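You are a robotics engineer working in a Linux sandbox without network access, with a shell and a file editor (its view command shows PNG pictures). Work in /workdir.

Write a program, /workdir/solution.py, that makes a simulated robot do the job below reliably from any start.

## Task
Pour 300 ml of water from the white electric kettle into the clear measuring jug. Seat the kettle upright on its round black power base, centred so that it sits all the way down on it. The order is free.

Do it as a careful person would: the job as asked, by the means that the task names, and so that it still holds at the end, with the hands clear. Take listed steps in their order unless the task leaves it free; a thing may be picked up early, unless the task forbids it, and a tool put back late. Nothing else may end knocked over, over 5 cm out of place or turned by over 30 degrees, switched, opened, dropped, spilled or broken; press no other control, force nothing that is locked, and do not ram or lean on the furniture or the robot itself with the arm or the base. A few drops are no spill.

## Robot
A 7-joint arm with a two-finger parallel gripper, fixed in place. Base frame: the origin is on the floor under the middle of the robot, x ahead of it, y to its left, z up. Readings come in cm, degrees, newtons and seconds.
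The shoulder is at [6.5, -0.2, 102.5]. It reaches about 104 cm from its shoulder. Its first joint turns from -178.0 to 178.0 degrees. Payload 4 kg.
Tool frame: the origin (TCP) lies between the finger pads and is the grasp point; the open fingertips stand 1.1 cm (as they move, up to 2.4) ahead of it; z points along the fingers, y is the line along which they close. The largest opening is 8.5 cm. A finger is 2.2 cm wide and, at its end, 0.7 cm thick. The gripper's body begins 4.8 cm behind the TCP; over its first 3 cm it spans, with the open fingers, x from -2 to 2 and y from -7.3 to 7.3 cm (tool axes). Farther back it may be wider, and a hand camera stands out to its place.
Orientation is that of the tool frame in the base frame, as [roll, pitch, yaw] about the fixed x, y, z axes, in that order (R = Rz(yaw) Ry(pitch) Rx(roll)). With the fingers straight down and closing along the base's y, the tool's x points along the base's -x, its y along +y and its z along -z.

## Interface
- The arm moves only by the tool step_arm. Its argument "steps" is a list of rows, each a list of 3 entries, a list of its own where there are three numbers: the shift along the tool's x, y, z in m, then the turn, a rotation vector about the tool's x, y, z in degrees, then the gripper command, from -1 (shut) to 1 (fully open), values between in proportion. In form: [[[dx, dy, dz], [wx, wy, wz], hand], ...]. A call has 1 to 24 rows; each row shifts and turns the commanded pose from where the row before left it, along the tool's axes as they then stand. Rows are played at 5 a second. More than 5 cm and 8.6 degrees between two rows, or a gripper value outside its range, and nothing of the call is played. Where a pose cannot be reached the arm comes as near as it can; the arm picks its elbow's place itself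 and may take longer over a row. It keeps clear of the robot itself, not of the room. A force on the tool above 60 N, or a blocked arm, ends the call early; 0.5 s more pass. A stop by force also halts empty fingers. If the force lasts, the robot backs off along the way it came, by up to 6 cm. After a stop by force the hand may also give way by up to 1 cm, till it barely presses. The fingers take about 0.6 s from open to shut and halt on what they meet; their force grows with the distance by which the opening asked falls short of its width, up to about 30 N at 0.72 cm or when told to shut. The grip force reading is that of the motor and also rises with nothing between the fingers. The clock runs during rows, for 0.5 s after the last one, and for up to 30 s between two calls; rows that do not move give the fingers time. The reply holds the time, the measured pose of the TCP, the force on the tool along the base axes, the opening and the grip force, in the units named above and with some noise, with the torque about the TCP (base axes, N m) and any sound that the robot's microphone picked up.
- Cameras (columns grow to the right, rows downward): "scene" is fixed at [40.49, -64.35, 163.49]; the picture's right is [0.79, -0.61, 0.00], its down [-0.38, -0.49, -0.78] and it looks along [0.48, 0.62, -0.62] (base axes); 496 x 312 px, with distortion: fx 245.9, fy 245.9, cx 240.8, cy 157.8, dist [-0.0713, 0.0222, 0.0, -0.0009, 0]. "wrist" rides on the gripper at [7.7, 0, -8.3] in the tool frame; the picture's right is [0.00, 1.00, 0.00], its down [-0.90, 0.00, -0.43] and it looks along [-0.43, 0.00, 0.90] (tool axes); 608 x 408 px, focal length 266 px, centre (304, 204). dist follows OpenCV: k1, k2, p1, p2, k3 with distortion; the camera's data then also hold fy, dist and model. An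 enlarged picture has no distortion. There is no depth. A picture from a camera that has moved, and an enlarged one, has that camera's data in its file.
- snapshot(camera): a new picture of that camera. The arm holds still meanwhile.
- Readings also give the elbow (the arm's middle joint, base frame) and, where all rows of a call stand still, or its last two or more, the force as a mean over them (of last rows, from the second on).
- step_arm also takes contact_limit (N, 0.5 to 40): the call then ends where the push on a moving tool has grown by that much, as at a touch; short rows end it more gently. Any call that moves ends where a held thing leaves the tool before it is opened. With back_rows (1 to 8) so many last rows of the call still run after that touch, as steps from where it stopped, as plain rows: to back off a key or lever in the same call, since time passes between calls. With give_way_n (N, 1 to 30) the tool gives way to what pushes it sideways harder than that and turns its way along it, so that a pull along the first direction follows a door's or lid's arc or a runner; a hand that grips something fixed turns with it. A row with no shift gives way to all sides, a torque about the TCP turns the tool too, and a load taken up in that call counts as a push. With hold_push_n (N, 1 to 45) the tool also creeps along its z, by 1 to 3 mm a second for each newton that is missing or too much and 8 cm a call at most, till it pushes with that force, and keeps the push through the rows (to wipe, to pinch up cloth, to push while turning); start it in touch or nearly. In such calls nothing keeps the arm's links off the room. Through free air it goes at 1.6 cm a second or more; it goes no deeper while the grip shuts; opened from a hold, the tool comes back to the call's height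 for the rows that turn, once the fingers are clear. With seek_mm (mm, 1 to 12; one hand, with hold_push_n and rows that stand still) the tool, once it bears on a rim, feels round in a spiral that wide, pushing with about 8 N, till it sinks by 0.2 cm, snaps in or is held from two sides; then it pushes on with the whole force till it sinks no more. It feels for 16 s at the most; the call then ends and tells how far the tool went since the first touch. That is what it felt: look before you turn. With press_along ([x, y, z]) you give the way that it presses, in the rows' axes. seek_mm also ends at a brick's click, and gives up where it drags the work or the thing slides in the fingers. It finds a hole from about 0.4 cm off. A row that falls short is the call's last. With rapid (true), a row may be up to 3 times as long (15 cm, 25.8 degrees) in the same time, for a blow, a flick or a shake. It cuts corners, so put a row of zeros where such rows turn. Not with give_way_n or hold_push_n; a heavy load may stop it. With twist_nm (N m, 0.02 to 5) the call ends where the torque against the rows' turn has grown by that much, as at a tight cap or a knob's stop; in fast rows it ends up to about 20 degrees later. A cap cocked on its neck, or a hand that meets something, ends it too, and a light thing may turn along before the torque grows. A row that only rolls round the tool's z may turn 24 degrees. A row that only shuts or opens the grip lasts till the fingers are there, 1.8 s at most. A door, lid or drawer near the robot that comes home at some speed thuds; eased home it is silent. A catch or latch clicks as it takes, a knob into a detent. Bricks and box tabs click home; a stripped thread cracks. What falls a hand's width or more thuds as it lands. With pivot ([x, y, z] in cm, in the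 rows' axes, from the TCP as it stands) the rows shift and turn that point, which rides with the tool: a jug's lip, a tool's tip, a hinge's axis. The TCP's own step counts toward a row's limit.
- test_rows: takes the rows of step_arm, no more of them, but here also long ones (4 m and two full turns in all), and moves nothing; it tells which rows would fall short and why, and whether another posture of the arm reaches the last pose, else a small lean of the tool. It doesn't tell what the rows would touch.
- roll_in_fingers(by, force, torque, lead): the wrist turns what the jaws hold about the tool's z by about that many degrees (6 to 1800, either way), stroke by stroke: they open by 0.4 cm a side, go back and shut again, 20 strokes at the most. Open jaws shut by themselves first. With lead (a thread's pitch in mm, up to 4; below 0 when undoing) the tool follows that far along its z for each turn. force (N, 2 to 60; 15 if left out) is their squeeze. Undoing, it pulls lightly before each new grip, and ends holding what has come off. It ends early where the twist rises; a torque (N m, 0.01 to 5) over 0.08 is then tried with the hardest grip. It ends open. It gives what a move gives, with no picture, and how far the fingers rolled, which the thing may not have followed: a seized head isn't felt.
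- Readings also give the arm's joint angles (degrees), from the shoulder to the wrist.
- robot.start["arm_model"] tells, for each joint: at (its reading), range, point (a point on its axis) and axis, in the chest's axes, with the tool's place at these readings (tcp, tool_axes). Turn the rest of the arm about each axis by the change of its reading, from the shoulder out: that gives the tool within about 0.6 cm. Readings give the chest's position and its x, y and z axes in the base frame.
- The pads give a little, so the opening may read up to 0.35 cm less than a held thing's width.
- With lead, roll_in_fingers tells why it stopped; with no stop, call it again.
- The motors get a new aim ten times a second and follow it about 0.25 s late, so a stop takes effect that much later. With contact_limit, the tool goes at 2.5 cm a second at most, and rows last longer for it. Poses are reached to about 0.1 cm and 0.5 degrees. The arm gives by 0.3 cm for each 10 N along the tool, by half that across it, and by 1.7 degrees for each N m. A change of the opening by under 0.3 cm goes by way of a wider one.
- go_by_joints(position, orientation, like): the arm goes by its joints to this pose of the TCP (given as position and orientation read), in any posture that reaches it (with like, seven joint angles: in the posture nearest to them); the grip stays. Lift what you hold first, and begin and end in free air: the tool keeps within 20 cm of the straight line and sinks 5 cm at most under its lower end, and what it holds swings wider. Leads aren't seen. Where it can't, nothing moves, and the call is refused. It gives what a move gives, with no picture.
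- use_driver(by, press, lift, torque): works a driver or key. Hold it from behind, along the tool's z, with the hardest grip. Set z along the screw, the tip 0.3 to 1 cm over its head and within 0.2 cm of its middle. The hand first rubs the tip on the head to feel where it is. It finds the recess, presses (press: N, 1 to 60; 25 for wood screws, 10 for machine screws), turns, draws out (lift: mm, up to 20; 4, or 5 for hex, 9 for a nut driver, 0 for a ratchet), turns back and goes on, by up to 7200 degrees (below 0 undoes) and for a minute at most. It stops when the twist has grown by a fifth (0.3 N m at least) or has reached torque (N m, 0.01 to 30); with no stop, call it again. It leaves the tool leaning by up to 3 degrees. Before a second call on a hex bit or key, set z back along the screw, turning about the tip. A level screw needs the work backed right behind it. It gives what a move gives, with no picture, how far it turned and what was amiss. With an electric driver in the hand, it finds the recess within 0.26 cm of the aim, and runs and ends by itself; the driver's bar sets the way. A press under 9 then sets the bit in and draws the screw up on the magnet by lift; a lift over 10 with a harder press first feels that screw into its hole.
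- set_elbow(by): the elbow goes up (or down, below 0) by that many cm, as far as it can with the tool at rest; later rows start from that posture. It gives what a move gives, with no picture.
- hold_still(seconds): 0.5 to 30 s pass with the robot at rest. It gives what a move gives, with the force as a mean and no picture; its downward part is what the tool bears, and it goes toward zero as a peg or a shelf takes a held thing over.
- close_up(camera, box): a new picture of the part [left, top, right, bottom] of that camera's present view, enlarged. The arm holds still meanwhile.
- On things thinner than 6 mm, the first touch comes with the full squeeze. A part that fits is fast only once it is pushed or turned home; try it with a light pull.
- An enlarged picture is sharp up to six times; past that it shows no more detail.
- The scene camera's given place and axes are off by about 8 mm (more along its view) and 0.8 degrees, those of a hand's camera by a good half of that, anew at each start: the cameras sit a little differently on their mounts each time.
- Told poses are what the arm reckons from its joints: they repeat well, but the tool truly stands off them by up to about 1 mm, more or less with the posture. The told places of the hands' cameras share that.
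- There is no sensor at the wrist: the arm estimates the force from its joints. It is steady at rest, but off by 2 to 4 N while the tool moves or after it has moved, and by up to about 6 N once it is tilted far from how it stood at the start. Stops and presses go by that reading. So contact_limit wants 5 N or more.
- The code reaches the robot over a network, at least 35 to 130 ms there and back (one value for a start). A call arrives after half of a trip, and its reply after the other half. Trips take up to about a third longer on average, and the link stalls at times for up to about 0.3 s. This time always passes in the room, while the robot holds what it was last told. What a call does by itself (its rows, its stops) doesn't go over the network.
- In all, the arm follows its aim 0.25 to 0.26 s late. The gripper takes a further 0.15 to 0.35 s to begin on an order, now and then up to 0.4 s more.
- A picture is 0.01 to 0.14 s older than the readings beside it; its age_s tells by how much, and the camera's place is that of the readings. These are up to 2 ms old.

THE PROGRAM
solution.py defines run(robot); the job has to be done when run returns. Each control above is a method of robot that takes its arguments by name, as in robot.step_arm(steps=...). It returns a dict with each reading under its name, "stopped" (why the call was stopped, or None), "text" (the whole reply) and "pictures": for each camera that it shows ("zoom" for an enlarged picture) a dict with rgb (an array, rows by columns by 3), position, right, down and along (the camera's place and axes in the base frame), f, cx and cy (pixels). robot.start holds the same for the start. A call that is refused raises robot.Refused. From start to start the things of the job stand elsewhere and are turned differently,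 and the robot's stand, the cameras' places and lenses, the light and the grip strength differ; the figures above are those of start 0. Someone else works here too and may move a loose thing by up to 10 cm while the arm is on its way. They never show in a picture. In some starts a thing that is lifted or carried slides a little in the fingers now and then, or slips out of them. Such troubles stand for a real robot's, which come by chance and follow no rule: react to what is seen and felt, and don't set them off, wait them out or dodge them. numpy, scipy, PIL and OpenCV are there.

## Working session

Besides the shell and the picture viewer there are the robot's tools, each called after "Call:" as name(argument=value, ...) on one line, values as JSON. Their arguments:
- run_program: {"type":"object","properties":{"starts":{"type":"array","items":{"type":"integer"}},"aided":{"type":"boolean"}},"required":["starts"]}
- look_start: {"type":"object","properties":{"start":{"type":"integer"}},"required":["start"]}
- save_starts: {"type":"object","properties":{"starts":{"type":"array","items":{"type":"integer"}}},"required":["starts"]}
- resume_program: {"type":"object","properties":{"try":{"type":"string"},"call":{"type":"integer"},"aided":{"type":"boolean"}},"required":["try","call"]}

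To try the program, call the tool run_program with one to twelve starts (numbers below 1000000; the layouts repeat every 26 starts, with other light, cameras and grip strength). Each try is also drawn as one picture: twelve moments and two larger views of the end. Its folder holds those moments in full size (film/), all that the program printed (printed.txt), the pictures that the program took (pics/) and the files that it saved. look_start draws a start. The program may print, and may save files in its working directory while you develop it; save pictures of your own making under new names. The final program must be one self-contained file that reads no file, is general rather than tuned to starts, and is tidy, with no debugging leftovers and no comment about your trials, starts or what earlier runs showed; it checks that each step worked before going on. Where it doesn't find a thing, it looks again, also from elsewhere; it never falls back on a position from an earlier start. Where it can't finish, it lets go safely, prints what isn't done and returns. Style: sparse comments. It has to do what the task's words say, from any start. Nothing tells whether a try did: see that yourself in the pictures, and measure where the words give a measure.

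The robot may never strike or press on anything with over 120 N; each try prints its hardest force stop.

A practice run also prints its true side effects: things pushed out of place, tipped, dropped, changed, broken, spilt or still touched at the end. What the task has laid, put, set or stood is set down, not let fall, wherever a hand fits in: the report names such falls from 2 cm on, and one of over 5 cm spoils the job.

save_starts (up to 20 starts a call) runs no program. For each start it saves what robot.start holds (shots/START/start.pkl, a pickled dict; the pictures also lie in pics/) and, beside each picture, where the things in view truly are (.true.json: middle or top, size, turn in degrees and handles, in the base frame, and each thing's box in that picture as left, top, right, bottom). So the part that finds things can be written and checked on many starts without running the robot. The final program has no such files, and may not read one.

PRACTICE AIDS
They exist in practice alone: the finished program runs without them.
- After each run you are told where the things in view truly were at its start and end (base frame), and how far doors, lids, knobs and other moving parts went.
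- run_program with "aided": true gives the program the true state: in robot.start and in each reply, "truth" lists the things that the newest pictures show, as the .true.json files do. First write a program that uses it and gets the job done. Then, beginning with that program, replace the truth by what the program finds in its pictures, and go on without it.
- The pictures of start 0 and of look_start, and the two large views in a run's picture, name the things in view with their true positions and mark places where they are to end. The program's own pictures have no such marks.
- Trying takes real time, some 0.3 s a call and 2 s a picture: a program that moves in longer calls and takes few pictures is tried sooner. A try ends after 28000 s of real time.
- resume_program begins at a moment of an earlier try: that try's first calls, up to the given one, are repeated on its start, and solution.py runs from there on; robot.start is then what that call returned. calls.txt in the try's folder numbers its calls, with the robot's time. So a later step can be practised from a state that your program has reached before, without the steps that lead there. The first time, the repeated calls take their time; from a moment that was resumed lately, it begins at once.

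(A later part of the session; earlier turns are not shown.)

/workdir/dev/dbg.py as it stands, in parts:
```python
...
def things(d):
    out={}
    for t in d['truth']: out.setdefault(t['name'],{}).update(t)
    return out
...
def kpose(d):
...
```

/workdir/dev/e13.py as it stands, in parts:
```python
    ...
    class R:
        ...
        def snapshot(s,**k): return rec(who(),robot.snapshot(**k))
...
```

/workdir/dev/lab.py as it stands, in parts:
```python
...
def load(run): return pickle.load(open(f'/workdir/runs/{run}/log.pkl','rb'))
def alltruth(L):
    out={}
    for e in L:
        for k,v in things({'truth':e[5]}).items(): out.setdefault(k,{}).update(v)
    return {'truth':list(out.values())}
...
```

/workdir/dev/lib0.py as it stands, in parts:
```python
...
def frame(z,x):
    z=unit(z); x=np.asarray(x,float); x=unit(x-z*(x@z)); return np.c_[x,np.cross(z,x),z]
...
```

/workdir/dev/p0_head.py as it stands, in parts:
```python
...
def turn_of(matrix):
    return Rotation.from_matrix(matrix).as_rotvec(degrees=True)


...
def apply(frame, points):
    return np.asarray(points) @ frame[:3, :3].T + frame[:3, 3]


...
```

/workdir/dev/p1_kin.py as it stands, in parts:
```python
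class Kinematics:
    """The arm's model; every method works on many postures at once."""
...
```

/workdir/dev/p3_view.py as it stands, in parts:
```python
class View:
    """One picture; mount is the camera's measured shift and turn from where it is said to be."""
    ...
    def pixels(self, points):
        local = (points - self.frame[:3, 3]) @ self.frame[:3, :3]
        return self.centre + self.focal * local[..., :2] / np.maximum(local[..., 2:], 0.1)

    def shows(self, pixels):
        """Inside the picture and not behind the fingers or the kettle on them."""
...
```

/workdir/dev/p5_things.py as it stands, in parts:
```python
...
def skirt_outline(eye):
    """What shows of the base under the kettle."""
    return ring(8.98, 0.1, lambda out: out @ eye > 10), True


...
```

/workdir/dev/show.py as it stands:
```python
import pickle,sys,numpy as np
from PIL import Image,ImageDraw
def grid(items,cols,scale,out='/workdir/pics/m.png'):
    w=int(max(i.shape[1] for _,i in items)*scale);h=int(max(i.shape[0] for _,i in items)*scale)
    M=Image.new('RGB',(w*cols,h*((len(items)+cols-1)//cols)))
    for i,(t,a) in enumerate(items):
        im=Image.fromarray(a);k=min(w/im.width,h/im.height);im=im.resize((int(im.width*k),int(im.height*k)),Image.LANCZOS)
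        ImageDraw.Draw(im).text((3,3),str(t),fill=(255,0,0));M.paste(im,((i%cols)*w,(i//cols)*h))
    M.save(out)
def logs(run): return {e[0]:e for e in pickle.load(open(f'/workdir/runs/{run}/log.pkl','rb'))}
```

View /workdir/pics/m.png

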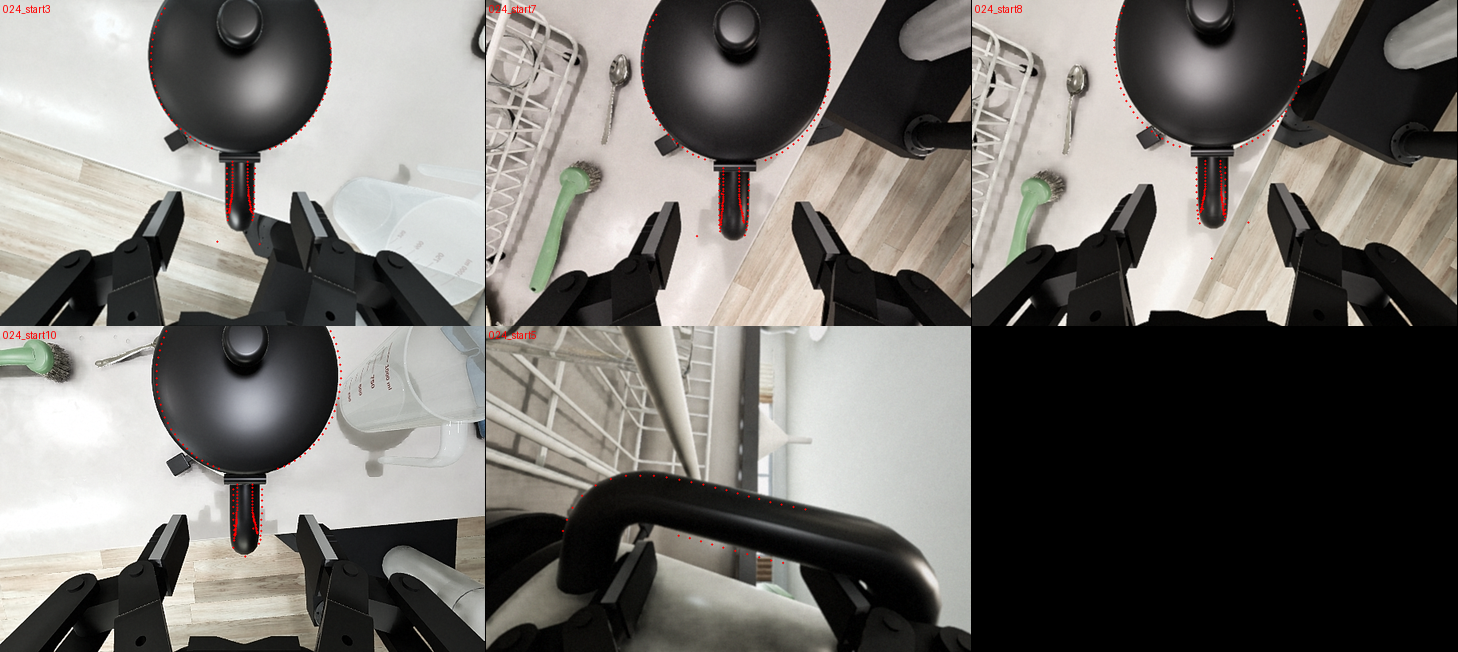

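```bash
cd /workdir/runs; grep -h REFUSED 024_start*/notes.txt | grep -v -E '\[ *-?[0-9]+\. +-(15|19|20)\. +-?0\.' | cut -c1-170 | head; echo; grep -h -E 'REFUSED' 024_start*/notes.txt | grep -E ' -[0-9]+\. +-?[0-9]+\.\]$' | awk '{print}' | grep -E '(-1[0-9][0-9]|-[5-9][0-9])\. +-?[0-9]+\.\]$' | cut -c1-170 | head -5; echo; grep -v -E 'REFUSED|read' 024_start5/notes.txt | sed -n 2,22p | cut -c1-150; grep -v -E 'REFUSED|read|see |held' 024_start12/notes.txt | tail -22 | cut -c1-120
```

```text
242 #55 REFUSED go_by_joints it found no way there; nothing moved [  98.    3.    0.   91. -131. -103.  164.] [126.   3.  31.  92.  48. 102. -14.]
280 #66 REFUSED go_by_joints it found no way there; nothing moved [  98.    3.    0.   91. -131. -103.  164.] [124.   2.  28.  92.  49. 102. -14.]

151 #31 REFUSED go_by_joints it found no way there; nothing moved [ 51. -15.  -0.  71.  -0.  98.   0.] [ 141.  -27.   31.   71. -141. -112.  142.]
222 #44 REFUSED go_by_joints it found no way there; nothing moved [ 55. -19.  -0.  73.  -0. 100.   0.] [ 138.  -28.   22.   74. -144. -114.  139.]
232 #45 REFUSED go_by_joints it found no way there; nothing moved [ 35. -19.  -0.  73.   0. 100.   0.] [ 118.  -28.   22.   74. -144. -114.  138.]
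242 #46 REFUSED go_by_joints it found no way there; nothing moved [ 15. -19.  -0.  73.   0. 100.   0.] [  99.  -28.   22.   74. -143. -114.  138.]
251 #47 REFUSED go_by_joints it found no way there; nothing moved [ -5. -19.  -0.  73.  -0. 100.   0.] [  80.  -28.   22.   74. -143. -114.  137.]

24 #13 plan -1 6.37 105.00
32 #14 see 0.76 0.02 | r 0 0 0 s 0.1 -0.1 -0.0
33 #15 see 0.62 0.00 | r 0 0 0 s 0.1 -0.1 -0.0
37 #15 pinch 2.35
47 #16 see 0.71 0.19 | r 0 0 0 s -0.0 -0.1 0.0
61 #16 joints [ 101.   -0.   -0.   94. -130. -102.  165.] [  62.    1.  -38.   93. -130. -102.  166.]
61 #17 see 0.86 0.16 | r 0 0 0 s 0.1 -0.1 -0.0
66 #18 see 0.83 0.33 | r 0 0 -2 s 0.1 0.2 0.0
70 #19 see 0.86 0.10 | r 0 0 -1 s 0.2 0.3 0.0
74 #20 held 0.88 0.63 | r 0 0 0 s 0.3 0.2 0.4
84 #22 wide 65.00 0.57 0.22
84 #23 held 0.94 0.53 | r -2 2 0 s -0.1 -0.2 0.5
170 #38 base 0.90 0.45
175 #39 held 0.97 0.24 | r 0 1 0 s -0.1 -0.1 0.3
178 #40 held 0.47 0.87 | r -4 3 5 s 0.6 0.7 -0.5
190 #40 down None -0.70 2.50 2.90
210 #44 joints [ 59. -15.  -0.  70.  -0.  98.   0.] [ 55. -15.  -2.  70.  -1.  98.   2.]
225 #55 survey 0.32 0.61 0.77 0.76 0.99 0.58
225 #55 plan -1 3.92 0.00
249 #55 joints [ 51. -15.  -0.  70.   0.  98.   0.] [ 50. -15.  -0.  71.   0.  98.   0.]
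265 #66 survey 0.36 0.60 0.78 0.73 0.99 0.59
139 #35 joints [  88.    1.    0.   93. -128.  -83.    0.] [  74.    1.  -14.   93. -128.  -83.    0.]
166 #41 wide -80.00 0.59 0.28
248 #57 base 0.75 0.64
258 #59 slip -0.18 -0.36 0.00
259 #59 down None -5.70 -0.20 -6.30
268 #63 seated 0.87 0.35 0.40 0.81 -0.38 4.56 | r 0 0 1 s 0.1 0.0 0.2
289 #68 base 0.62 0.71
299 #70 slip 0.09 -0.46 0.00
301 #70 down None -4.70 0.10 -8.50
310 #74 seated 0.87 0.37 0.52 0.18 -0.80 8.24 | r 1 0 1 s 0.0 0.1 0.2
330 #79 base 0.59 0.45
339 #81 slip 0.10 -0.60 0.00
341 #81 down None -4.30 -0.10 -8.20
350 #85 seated 0.85 0.35 0.48 0.31 -0.86 8.73 | r 0 0 1 s 0.0 0.0 0.2
370 #90 base 0.60 0.45
380 #92 slip 0.02 -0.43 0.00
381 #92 down None -5.50 -1.00 -8.10
390 #96 seated 0.87 0.35 0.37 0.03 -0.83 8.68 | r 0 0 1 s 0.1 0.0 0.2
410 #101 base 0.59 0.45
420 #103 slip -0.12 -0.67 0.00
422 #103 down None -3.80 -0.40 -7.60
431 #107 seated 0.87 0.44 0.65 0.34 -0.94 8.94 | r 0 0 1 s 0.1 0.1 0.1
```

```bash
cd /workdir/dev; cat > t26.py <<'E'
exec(open('lab.py').read()); import sys
it=[]
for run in sys.argv[1:]:
    L=load(run); job=pickle.load(open(f'../runs/{run}/job.pkl','rb'))
    S=[e for e in L if e[0].startswith('withdraw/set_down')][1:4]
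    for e in S:
        v=View(e[1],True,job['wrist_mount']); im=(255*(e[1]['rgb']/255.)**.7).astype(np.uint8)
        m,_=skirt_outline(apply(np.linalg.inv(job['base']),v.frame[:3,3])); px=v.pixels(apply(job['base'],m[:,0]))
        for p,s in zip(px,v.shows(px)): cv2.circle(im,(int(p[0]),int(p[1])),1,(255,0,0) if s else (0,0,255),-1)
        it.append((run,im))
grid(it,3,0.8)
E
python3 t26.py 024_start6 024_start9 024_start12
```

```text
(no output)
```

View /workdir/pics/m.png

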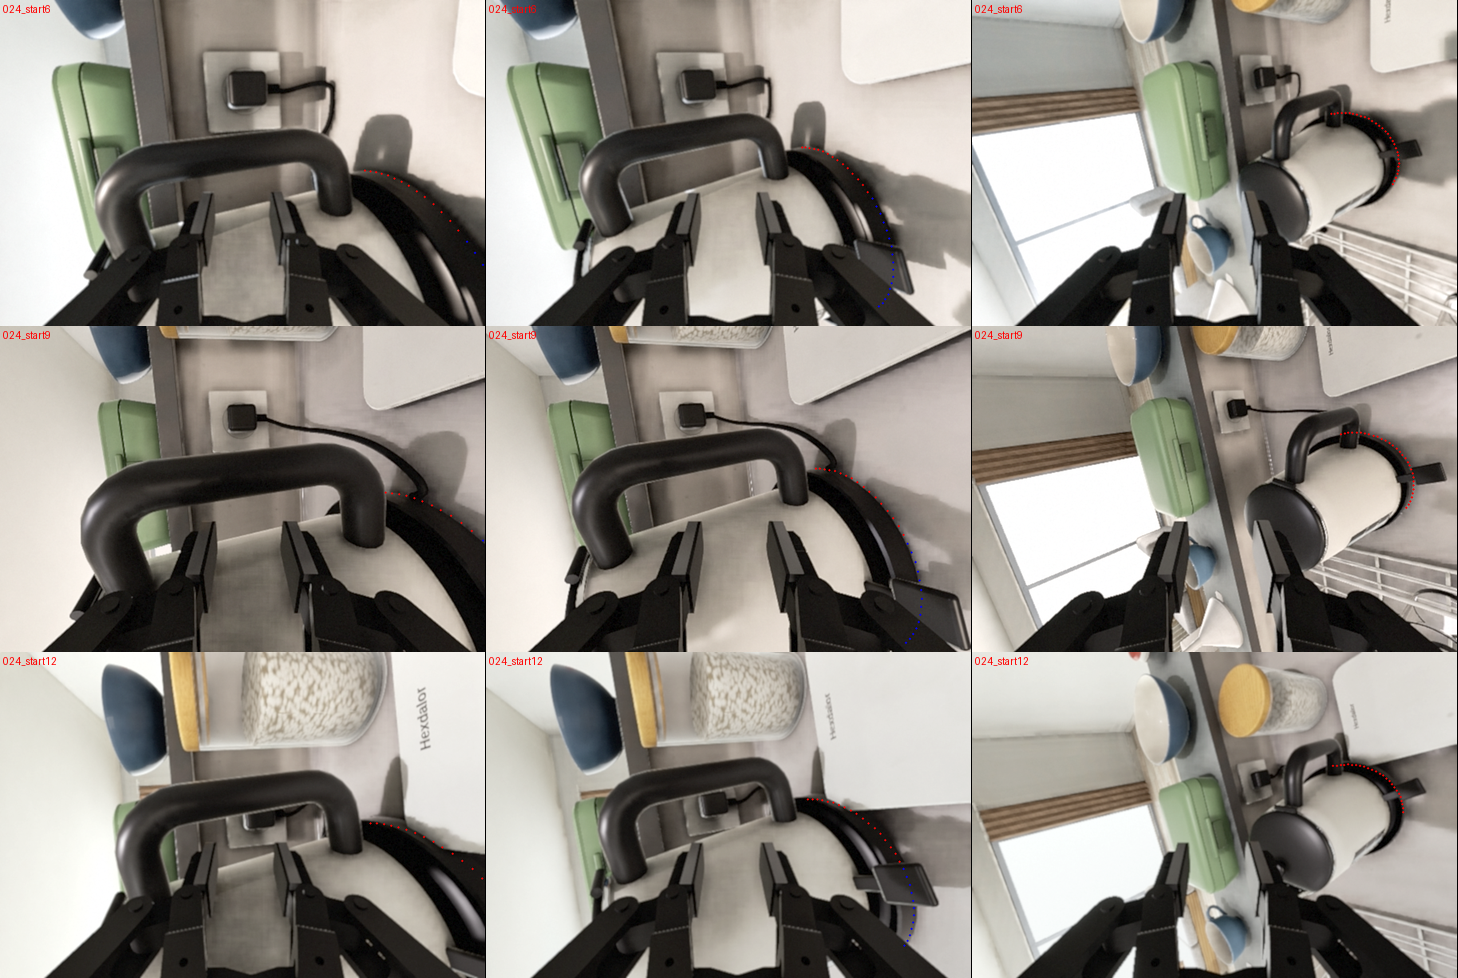

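```bash
cd /workdir/dev; cat > t27.py <<'E'
exec(open('lab.py').read()); import sys
for run in sys.argv[2:]:
    L=load(run); prev={}
    for i,e in enumerate(L):
        t=things({'truth':e[5]})
        for n in sys.argv[1].split(','):
            k=t.get(n)
            if k:
                s=' '.join(f'{a}={k[a]}' for a in ('centre','top','yaw','tilt') if a in k)
                if s!=prev.get(n): print(run[4:],i,e[0][:22],n,s); prev[n]=s
E
python3 t27.py 'kettle base,kitchen scale' 024_start12 | head -30;  python3 t27.py 'kettle base,dish rack' 024_start5 | head -12
cat > t28.py <<'E'
exec(open('lab.py').read()); import sys
kin=Kinematics(pickle.load(open('/workdir/shots/0/start.pkl','rb')))
L=load('024_start5'); job=pickle.load(open('../runs/024_start5/job.pkl','rb'))
print(things({'truth':alltruth(L)['truth']}).get('dish rack'))
for e in L[38:41]: print(e[0],e[2],e[3],e[4])
E
python3 t28.py
```

```text
start12 0 start kettle base top=[90.2, 13.2, 91.0] yaw=-83.0
start12 39 glimpse/come_to_jug/po kitchen scale centre=[76.1, -2.7, 88.9] yaw=-89.0 tilt=0
start12 57 see_held/seat kettle base centre=[90.3, 13.2, 90.5] top=[90.2, 13.2, 91.0] yaw=-83.0 tilt=10
start12 59 withdraw/set_down/seat kettle base centre=[90.1, 12.9, 89.9] top=[90.0, 12.9, 90.4] yaw=-87.0 tilt=5
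start12 59 withdraw/set_down/seat kitchen scale centre=[76.1, -2.8, 88.9] yaw=-89.0 tilt=0
start12 60 withdraw/set_down/seat kettle base centre=[90.1, 12.9, 89.9] top=[90.0, 12.9, 90.4] yaw=-87.0 tilt=6
start12 65 see_kettle/hook_kettle kettle base centre=[90.1, 12.9, 89.8] top=[90.1, 12.9, 90.3] yaw=-87.0 tilt=5
start12 66 see_held/hook_kettle/p kettle base centre=[90.1, 12.9, 90.1] top=[90.0, 13.0, 90.6] yaw=-86.0 tilt=7
start12 67 find_base/seat kettle base top=[90.0, 13.0, 90.6] yaw=-86.0
start12 68 see_held/seat kettle base centre=[90.1, 12.9, 90.1] top=[90.0, 13.0, 90.6] yaw=-86.0 tilt=7
start12 70 withdraw/set_down/seat kettle base centre=[90.1, 12.8, 89.5] top=[90.1, 12.8, 90.0] yaw=-91.0 tilt=2
start12 70 withdraw/set_down/seat kitchen scale centre=[76.1, -2.9, 88.9] yaw=-89.0 tilt=0
start12 76 see_kettle/hook_kettle kettle base centre=[90.1, 12.8, 89.4] top=[90.1, 12.8, 89.9] yaw=-91.0 tilt=2
start12 77 see_held/hook_kettle/p kettle base centre=[90.1, 13.0, 90.0] top=[90.1, 13.0, 90.5] yaw=-88.0 tilt=6
start12 77 see_held/hook_kettle/p kitchen scale centre=[76.1, -2.9, 88.9] yaw=-90.0 tilt=0
start12 78 find_base/seat kettle base top=[90.1, 13.0, 90.5] yaw=-88.0
start12 79 see_held/seat kettle base centre=[90.1, 13.0, 90.0] top=[90.1, 13.0, 90.5] yaw=-88.0 tilt=6
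start12 81 withdraw/set_down/seat kettle base centre=[90.1, 12.7, 89.4] top=[90.1, 12.7, 89.9] yaw=-91.0 tilt=2
start12 81 withdraw/set_down/seat kitchen scale centre=[76.0, -2.9, 88.9] yaw=-90.0 tilt=0
start12 88 see_held/hook_kettle/p kettle base centre=[90.2, 13.0, 90.0] top=[90.1, 13.0, 90.5] yaw=-89.0 tilt=6
start12 89 find_base/seat kettle base top=[90.1, 13.0, 90.5] yaw=-89.0
start12 90 see_held/seat kettle base centre=[90.2, 13.0, 90.0] top=[90.1, 13.0, 90.5] yaw=-89.0 tilt=6
start12 92 withdraw/set_down/seat kettle base centre=[90.2, 12.7, 89.4] top=[90.1, 12.7, 89.9] yaw=-91.0 tilt=2
start12 99 see_held/hook_kettle/p kettle base centre=[90.2, 12.9, 90.0] top=[90.2, 12.9, 90.5] yaw=-89.0 tilt=6
start12 100 find_base/seat kettle base top=[90.2, 12.9, 90.5] yaw=-89.0
start12 101 see_held/seat kettle base centre=[90.2, 12.9, 90.0] top=[90.2, 12.9, 90.5] yaw=-89.0 tilt=6
start12 103 withdraw/set_down/seat kettle base centre=[90.2, 12.7, 89.4] top=[90.2, 12.7, 89.9] yaw=-91.0 tilt=2
start12 107 <module>/_run_code kettle base centre=[90.2, 12.7, 89.4] yaw=-91.0 tilt=2
start5 0 start kettle base top=[73.2, 17.3, 89.7] yaw=-87.0
start5 14 see_kettle/turn_kettle kettle base centre=[73.2, 17.3, 89.1] top=[73.2, 17.3, 89.7] yaw=-87.0 tilt=0
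start5 15 see_kettle/turn_kettle kettle base top=[73.2, 17.3, 89.7] yaw=-87.0
start5 18 see_kettle/hook_kettle kettle base centre=[73.2, 17.3, 89.1] top=[73.2, 17.3, 89.7] yaw=-87.0 tilt=0
start5 21 Zglimpse/come_to_jug/p kettle base top=[73.2, 17.3, 89.7] yaw=-87.0
start5 22 see_held/pour kettle base centre=[73.2, 17.3, 89.1] top=[73.2, 17.3, 89.7] yaw=-87.0 tilt=0
start5 24 Zglimpse/pour kettle base top=[73.2, 17.3, 89.7] yaw=-87.0
start5 25 glimpse/pour kettle base centre=[73.2, 17.3, 89.1] top=[73.2, 17.3, 89.7] yaw=-87.0 tilt=0
start5 26 Zglimpse/pour kettle base top=[73.2, 17.3, 89.7] yaw=-87.0
start5 27 glimpse/pour kettle base centre=[73.2, 17.3, 89.1] top=[73.2, 17.3, 89.7] yaw=-87.0 tilt=0
start5 28 Zglimpse/pour kettle base top=[73.2, 17.3, 89.7] yaw=-87.0
start5 29 glimpse/pour kettle base centre=[73.2, 17.3, 89.1] top=[73.2, 17.3, 89.7] yaw=-87.0 tilt=0
{'name': 'dish rack', 'centre': [72.6, 49.5, 94.3], 'size': [42.0, 32.0, 12.5], 'yaw': -90.0, 'tilt': 0, 'foot_top_z': [88.0, 100.5]}
see_held/seat [63.77, 23.3, 117.26] [87.0, 4.3, 126.1] [2.4, 21.9, -7.7, 123.9, 30.9, -61.4, 80.0]
see_held/seat [68.69, 23.92, 102.35] [87.4, 5.0, 125.8] [4.6, 46.7, -5.4, 119.3, 28.5, -78.4, 91.8]
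withdraw/set_down/put_back [33.17, 26.32, 99.3] [89.7, 0.0, 80.6] [91.9, 48.4, -5.3, 131.3, -105.0, -94.2, 89.3]
```

```bash
cd /workdir; awk '$2>266 && $2<270 || $2>309 && $2<312' runs/024_start12/calls.txt; cat > solution.py <<'E'
def run(robot):
    r = robot.snapshot(camera="scene")
    r = robot.hold_still(seconds=1)
E
```

```text
191 268.1 s step_arm
192 268.2 s snapshot
193 269.1 s step_arm
194 269.3 s test_rows
220 309.8 s step_arm
221 309.9 s snapshot
222 310.9 s step_arm
223 311.0 s snapshot
```

Call:
resume_program(try="024_start12", call=192)

```text
start 12: the program ran to its end; ended at 269 s after 2 calls; force stops 0; side effects: none; picture: runs/025_start12/film.png
truly, at the start (base frame, cm): electric kettle middle [41.2, 44.7, 97.8], turned 12.0 degrees; measuring jug middle [45.4, 1.5, 95.2], turned 72.0 degrees; kettle base top [90.2, 13.2, 91.0], turned -83.0 degrees; kettle lid middle [38.4, 44.1, 107.9], turned to -0.0 degrees (shut 0.0, open 82.0); kettle switch middle [45.6, 35.8, 90.2], turned to -0.0 degrees (shut 0.0, open 14.0)
truly, at the end (base frame, cm): electric kettle middle [88.9, 10.3, 100.1], turned -106.0 degrees; measuring jug middle [45.4, 1.5, 95.2], turned 72.0 degrees; kettle lid middle [88.7, 13.2, 110.2], turned to -0.0 degrees (shut 0.0, open 82.0); lunch box lid middle [107.1, 10.0, 115.0], turned to -0.0 degrees (shut 0.0, open 105.0); lid middle [94.0, -9.0, 104.7], turned -90.0 degrees; lunch box middle [107.4, 10.0, 110.4], turned -93.0 degrees; kettle switch middle [79.7, 10.4, 91.6], turned to -0.0 degrees (shut 0.0, open 14.0); kettle base plug middle [101.9, 3.0, 97.5], turned -90.0 degrees; cereal bowl middle [107.4, -12.0, 111.7], turned -90.0 degrees; kettle base middle [90.2, 12.9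, 89.9], turned -87.0 degrees; kitchen scale middle [76.1, -2.8, 88.9], turned -89.0 degrees; teacup middle [107.4, 31.0, 111.4], turned -60.0 degrees; glass storage jar middle [94.0, -9.0, 96.2], turned -90.0 degrees; teapot lid middle [79.4, -22.5, 100.9], turned 0.0 degrees; kitchen scale tare button middle [67.6, -8.4, 89.9], slid to -0.0 (shut 0.0, open 0.2); kettle base cord middle [100.6, 6.5, 89.7]
truly, parts that move: kettle lid turns from 0 (shut) to 82 (open) degrees: -0 at the start, -0 to -0 on the way, -0 at the end; kettle switch turns from 0 (shut) to 14 (open) degrees: -0 at the start, -0 to -0 on the way, -0 at the end; top drawer slides from 0 (shut) to 475 (open) mm: 0 at the start, 0 to 0 on the way, 0 at the end; second drawer slides from 0 (shut) to 475 (open) mm: 0 at the start, 0 to 0 on the way, 0 at the end; kitchen scale tare button slides from 0 (shut) to 2 (open) mm: -0 at the start, -0 to -0 on the way, -0 at the end; lunch box lid turns from 0 (shut) to 105 (open) degrees: -0 at the start, -0 to -0 on the way, -0 at the end
```

Call:
resume_program(try="024_start12", call=221)

```text
start 12: the program ran to its end; ended at 310 s after 2 calls; force stops 0; side effects: none; picture: runs/026_start12/film.png
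truly, at the start (base frame, cm): electric kettle middle [41.2, 44.7, 97.8], turned 12.0 degrees; measuring jug middle [45.4, 1.5, 95.2], turned 72.0 degrees; kettle base top [90.2, 13.2, 91.0], turned -83.0 degrees; kettle lid middle [38.4, 44.1, 107.9], turned to -0.0 degrees (shut 0.0, open 82.0); kettle switch middle [45.6, 35.8, 90.2], turned to -0.0 degrees (shut 0.0, open 14.0)
truly, at the end (base frame, cm): electric kettle middle [89.0, 10.3, 99.8], turned -112.0 degrees; measuring jug middle [45.4, 1.5, 95.2], turned 72.0 degrees; kettle lid middle [89.8, 13.2, 109.8], turned to -0.0 degrees (shut 0.0, open 82.0); lunch box lid middle [107.1, 10.0, 115.0], turned to -0.0 degrees (shut 0.0, open 105.0); lid middle [94.0, -9.0, 104.7], turned -90.0 degrees; lunch box middle [107.4, 10.0, 110.4], turned -93.0 degrees; kettle switch middle [79.4, 11.4, 91.8], turned to 0.0 degrees (shut 0.0, open 14.0); kettle base plug middle [101.9, 3.0, 97.5], turned -90.0 degrees; cereal bowl middle [107.4, -12.0, 111.7], turned -90.0 degrees; kitchen scale middle [76.1, -2.8, 88.9], turned -89.0 degrees; kettle base middle [90.4, 12.7, 89.5], turned -91.0 degrees; teacup middle [107.4, 31.0, 111.4], turned -60.0 degrees; glass storage jar middle [94.0, -9.0, 96.2], turned -90.0 degrees; teapot lid middle [79.4, -22.5, 100.9], turned 0.0 degrees; kitchen scale tare button middle [67.5, -8.4, 89.9], slid to -0.0 (shut 0.0, open 0.2); kettle base cord middle [100.6, 6.4, 89.5]
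truly, parts that move: kettle lid turns from 0 (shut) to 82 (open) degrees: -0 at the start, -0 to -0 on the way, -0 at the end; kettle switch turns from 0 (shut) to 14 (open) degrees: -0 at the start, -0 to -0 on the way, 0 at the end; lunch box lid turns from 0 (shut) to 105 (open) degrees: -0 at the start, -0 to -0 on the way, -0 at the end; kitchen scale tare button slides from 0 (shut) to 2 (open) mm: -0 at the start, -0 to -0 on the way, -0 at the end; top drawer slides from 0 (shut) to 475 (open) mm: 0 at the start, 0 to 0 on the way, 0 at the end
```

Call:
resume_program(try="024_start12", call=2)

```text
start 12: the program ran to its end; ended at 7 s after 2 calls; force stops 0; side effects: none; picture: runs/027_start12/film.png
truly, at the start (base frame, cm): electric kettle middle [41.2, 44.7, 97.8], turned 12.0 degrees; measuring jug middle [45.4, 1.5, 95.2], turned 72.0 degrees; kettle base top [90.2, 13.2, 91.0], turned -83.0 degrees; kettle lid middle [38.4, 44.1, 107.9], turned to -0.0 degrees (shut 0.0, open 82.0); kettle switch middle [45.6, 35.8, 90.2], turned to -0.0 degrees (shut 0.0, open 14.0)
truly, at the end (base frame, cm): electric kettle middle [41.2, 44.7, 97.8], turned 12.0 degrees; measuring jug middle [45.4, 1.5, 95.2], turned 72.0 degrees; kettle base top [90.2, 13.2, 91.0], turned -83.0 degrees; kettle lid middle [38.4, 44.1, 107.9], turned to -0.0 degrees (shut 0.0, open 82.0)
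truly, parts that move: kettle lid turns from 0 (shut) to 82 (open) degrees: -0 at the start, -0 to -0 on the way, -0 at the end; kettle switch turns from 0 (shut) to 14 (open) degrees: -0 at the start, -0 to -0 on the way, -0 at the end
```

```bash
cd /workdir; awk '$2>349 && $2<351 || $2>389 && $2<391 || $2>430' runs/024_start12/calls.txt | tr '\n' ';'; cat runs/024_start12/printed.txt | tail -3
```

```text
247 350.0 s step_arm;248 350.2 s snapshot;274 390.4 s step_arm;275 390.6 s snapshot;301 430.7 s step_arm;302 430.8 s snapshot;303 431.1 s snapshot;304 431.2 s close_up;305 431.4 s test_rows;306 437.4 s step_arm;307 442.0 s step_arm;308 442.1 s snapshot;309 442.2 s close_up;Trouble: a move was cut short (out of reach).
Not done: the kettle is not seated on its base.
```

View /workdir/runs/026_start12/film.png

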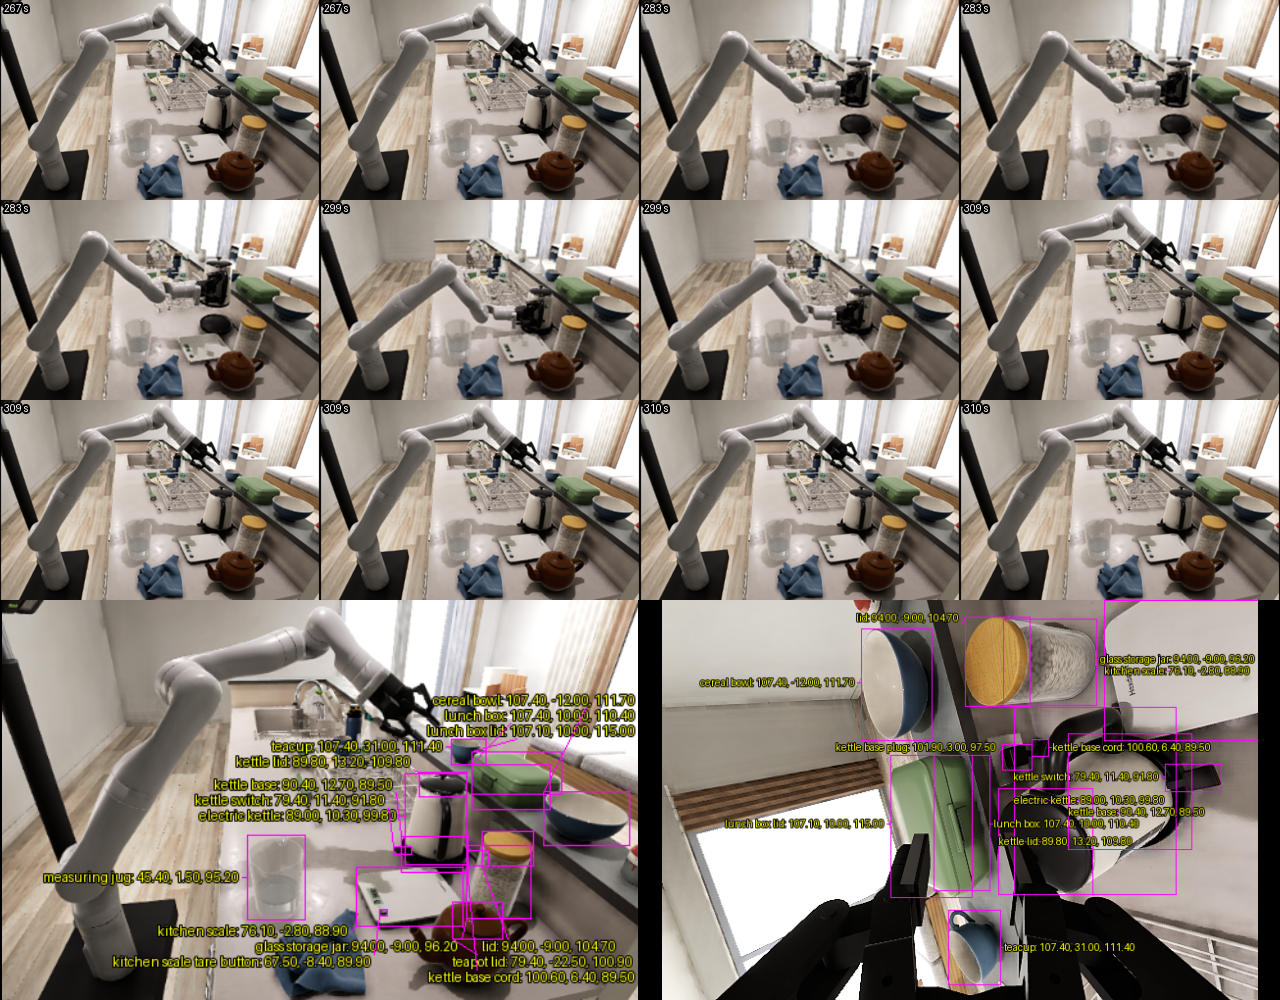

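Call:
resume_program(try="024_start12", call=248)

```text
start 12: the program ran to its end; ended at 351 s after 2 calls; force stops 0; side effects: none; picture: runs/028_start12/film.png
truly, at the start (base frame, cm): electric kettle middle [41.2, 44.7, 97.8], turned 12.0 degrees; measuring jug middle [45.4, 1.5, 95.2], turned 72.0 degrees; kettle base top [90.2, 13.2, 91.0], turned -83.0 degrees; kettle lid middle [38.4, 44.1, 107.9], turned to -0.0 degrees (shut 0.0, open 82.0); kettle switch middle [45.6, 35.8, 90.2], turned to -0.0 degrees (shut 0.0, open 14.0)
truly, at the end (base frame, cm): electric kettle middle [89.1, 10.3, 99.7], turned -112.0 degrees; measuring jug middle [45.4, 1.5, 95.2], turned 72.0 degrees; kettle lid middle [89.9, 13.2, 109.8], turned to -0.0 degrees (shut 0.0, open 82.0); lunch box lid middle [107.1, 10.0, 115.0], turned to -0.0 degrees (shut 0.0, open 105.0); lid middle [94.0, -9.0, 104.7], turned -90.0 degrees; lunch box middle [107.4, 10.0, 110.4], turned -93.0 degrees; kettle switch middle [79.4, 11.5, 91.9], turned to 0.0 degrees (shut 0.0, open 14.0); kettle base plug middle [101.9, 3.0, 97.5], turned -90.0 degrees; cereal bowl middle [107.4, -12.0, 111.7], turned -90.0 degrees; kitchen scale middle [76.1, -2.9, 88.9], turned -89.0 degrees; kettle base middle [90.4, 12.6, 89.5], turned -92.0 degrees; teacup middle [107.4, 31.0, 111.4], turned -60.0 degrees; glass storage jar middle [94.0, -9.0, 96.2], turned -90.0 degrees; teapot lid middle [79.4, -22.5, 100.9], turned 0.0 degrees; kitchen scale tare button middle [67.5, -8.4, 89.9], slid to -0.0 (shut 0.0, open 0.2); kettle base cord middle [100.6, 6.4, 89.5]
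truly, parts that move: kettle lid turns from 0 (shut) to 82 (open) degrees: -0 at the start, -0 to -0 on the way, -0 at the end; kettle switch turns from 0 (shut) to 14 (open) degrees: -0 at the start, -0 to -0 on the way, 0 at the end; lunch box lid turns from 0 (shut) to 105 (open) degrees: -0 at the start, -0 to -0 on the way, -0 at the end; kitchen scale tare button slides from 0 (shut) to 2 (open) mm: -0 at the start, -0 to -0 on the way, -0 at the end; top drawer slides from 0 (shut) to 475 (open) mm: 0 at the start, 0 to 0 on the way, 0 at the end
```

Call:
resume_program(try="024_start12", call=302)

```text
start 12: the program ran to its end; ended at 432 s after 2 calls; force stops 0; side effects: kettle base was pushed out of place; picture: runs/029_start12/film.png
truly, at the start (base frame, cm): electric kettle middle [41.2, 44.7, 97.8], turned 12.0 degrees; measuring jug middle [45.4, 1.5, 95.2], turned 72.0 degrees; kettle base top [90.2, 13.2, 91.0], turned -83.0 degrees; kettle lid middle [38.4, 44.1, 107.9], turned to -0.0 degrees (shut 0.0, open 82.0); kettle switch middle [45.6, 35.8, 90.2], turned to -0.0 degrees (shut 0.0, open 14.0)
truly, at the end (base frame, cm): electric kettle middle [89.3, 10.1, 99.7], turned -113.0 degrees; measuring jug middle [45.4, 1.5, 95.2], turned 72.0 degrees; kettle lid middle [90.3, 13.0, 109.7], turned to -0.0 degrees (shut 0.0, open 82.0); lunch box lid middle [107.1, 10.0, 115.0], turned to -0.0 degrees (shut 0.0, open 105.0); lid middle [94.0, -9.0, 104.7], turned -90.0 degrees; lunch box middle [107.4, 10.0, 110.4], turned -93.0 degrees; kettle switch middle [79.6, 11.5, 91.9], turned to 0.0 degrees (shut 0.0, open 14.0); kettle base plug middle [101.9, 3.0, 97.5], turned -90.0 degrees; cereal bowl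 middle [107.4, -12.0, 111.7], turned -90.0 degrees; kitchen scale middle [76.1, -2.9, 88.9], turned -89.0 degrees; teacup middle [107.4, 31.0, 111.4], turned -60.0 degrees; kettle base middle [90.5, 12.6, 89.4], turned -92.0 degrees; glass storage jar middle [94.0, -9.0, 96.2], turned -90.0 degrees; teapot lid middle [79.4, -22.5, 100.9], turned 0.0 degrees; kitchen scale tare button middle [67.5, -8.4, 89.9], slid to -0.0 (shut 0.0, open 0.2); kettle base cord middle [100.6, 6.3, 89.5]
truly, parts that move: kettle lid turns from 0 (shut) to 82 (open) degrees: -0 at the start, -0 to -0 on the way, -0 at the end; kettle switch turns from 0 (shut) to 14 (open) degrees: -0 at the start, -0 to -0 on the way, 0 at the end; lunch box lid turns from 0 (shut) to 105 (open) degrees: -0 at the start, -0 to -0 on the way, -0 at the end; kitchen scale tare button slides from 0 (shut) to 2 (open) mm: -0 at the start, -0 to -0 on the way, -0 at the end; top drawer slides from 0 (shut) to 475 (open) mm: 0 at the start, 0 to 0 on the way, 0 at the end
```

```bash
cd /workdir/dev; cat > t29.py <<'E'
exec(open('lab.py').read()); import sys
for run in sys.argv[1:]:
  for d in sorted(glob.glob(f'../runs/{run}*')):
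    r=d.split('/')[-1]
    try: L=load(r); job=pickle.load(open(d+'/job.pkl','rb'))
    except: continue
    S=[e for e in L if e[0].startswith(('see_held/seat','withdraw/set_down/seat'))][:6]
    if len(S)<6: continue
    B=np.array(things(alltruth(L[:13]))['kettle base']['top']); Ks=[kpose({'truth':e[5]}) for e in S]; R=Ks[-1][:3,:3] if Ks[-1] is not None else Ks[-2][:3,:3]
    f=lambda K:'-' if K is None else '%s r%s'%((K[:3,3]-B)@R,np.round(turn_of(R.T@K[:3,:3])))
    print(r,'side',job['side'],'base err',((apply(job['base'],[0,0,1.7])-B)@R),'over',f(Ks[1]),'down',f(Ks[2]),'end',f(Ks[-1]),[l.split('slip')[1] for l in open(d+'/notes.txt') if 'slip' in l][:1])
E
python3 t29.py 023 024; python3 - <<'E'
exec(open('/workdir/dev/lab.py').read())
L=load('024_start12'); t=things(alltruth(L))
for n in ('kitchen scale','kettle base','kettle base cord'): print(t.get(n))
E
```

```text
023_start0 side -1 base err [-0.06 -0.23 -0.23] over [ 0.42 -0.15  1.07] r[-2. -2. -1.] down [ 0.11 -0.18 -0.09] r[0. 0. 0.] end [ 0.11 -0.18 -0.09] r[0. 0. 0.] []
023_start1 side 1 base err [ 0.06 -0.1   0.11] over [ 0.64 -0.12  1.43] r[ 2. -2.  1.] down [ 0.35 -0.03 -0.1 ] r[ 0. -0. -0.] end [ 0.32 -0.11 -0.11] r[0. 0. 0.] []
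023_start4 side 1 base err [-0.09  0.13  0.06] over [0.18 0.37 1.32] r[ 3. -2.  1.] down [-0.11  0.25 -0.1 ] r[-0.  0. -0.] end [-0.11  0.28 -0.11] r[0. 0. 0.] []
024_start12 side 1 base err [-0.09 -0.05 -0.1 ] over [-0.19 -0.12  1.34] r[-3. -2. -6.] down [-0.01  0.33 -0.64] r[0. 0. 0.] end [-0.    0.34 -0.64] r[0. 0. 0.] [' -0.18 -0.36 0.00\n']
024_start13 side 1 base err [-0.29  0.04  0.  ] over [0.02 0.01 1.39] r[ 3. -1.  1.] down [-0.34 -0.19 -0.11] r[0. 0. 0.] end [-0.34 -0.19 -0.11] r[0. 0. 0.] [' 0.05 -0.38 0.00\n']
024_start5 side -1 base err [-0.07 -0.35 -0.46] over [-0.75 -0.68  1.28] r[-9. -6. -5.] down [ 0.94  4.17 16.19] r[-0. -5.  8.] end [-1.79 -0.75  0.19] r[0. 0. 0.] [' -0.99 1.12 -0.00\n']
024_start6 side 1 base err [-0.34  0.46 -0.29] over [-0.19  0.23  0.92] r[ 2. -1.  0.] down [-0.39  0.39 -0.1 ] r[ 0. -0.  0.] end [-0.4   0.36 -0.11] r[0. 0. 0.] [' -0.15 -0.14 0.00\n']
024_start9 side 1 base err [ 0.04 -0.26  0.09] over [ 0.3  -0.71  1.43] r[ 2. -2.  2.] down [-0.1  -0.54 -0.1 ] r[0. 0. 0.] end [-0.09 -0.54 -0.1 ] r[0. 0. 0.] [' 0.09 -0.32 -0.00\n']
{'name': 'kitchen scale', 'centre': [76.0, -2.9, 88.9], 'size': [17.0, 22.0, 1.8], 'yaw': -90.0, 'tilt': 0, 'foot_top_z': [88.0, 89.8]}
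{'name': 'kettle base', 'top': [90.2, 12.7, 89.9], 'size': [17.9, 17.9, 2.3], 'yaw': -91.0, 'centre': [90.2, 12.7, 89.4], 'tilt': 2, 'foot_top_z': [87.8, 91.0]}
{'name': 'kettle base cord', 'centre': [100.6, 6.3, 89.5], 'corners': [[100.8, 1.3, 89.3], [100.7, 12.2, 88.4], [100.1, 12.0, 88.8], [100.8, 1.3, 89.3]], 'top_z': 94.5}
```

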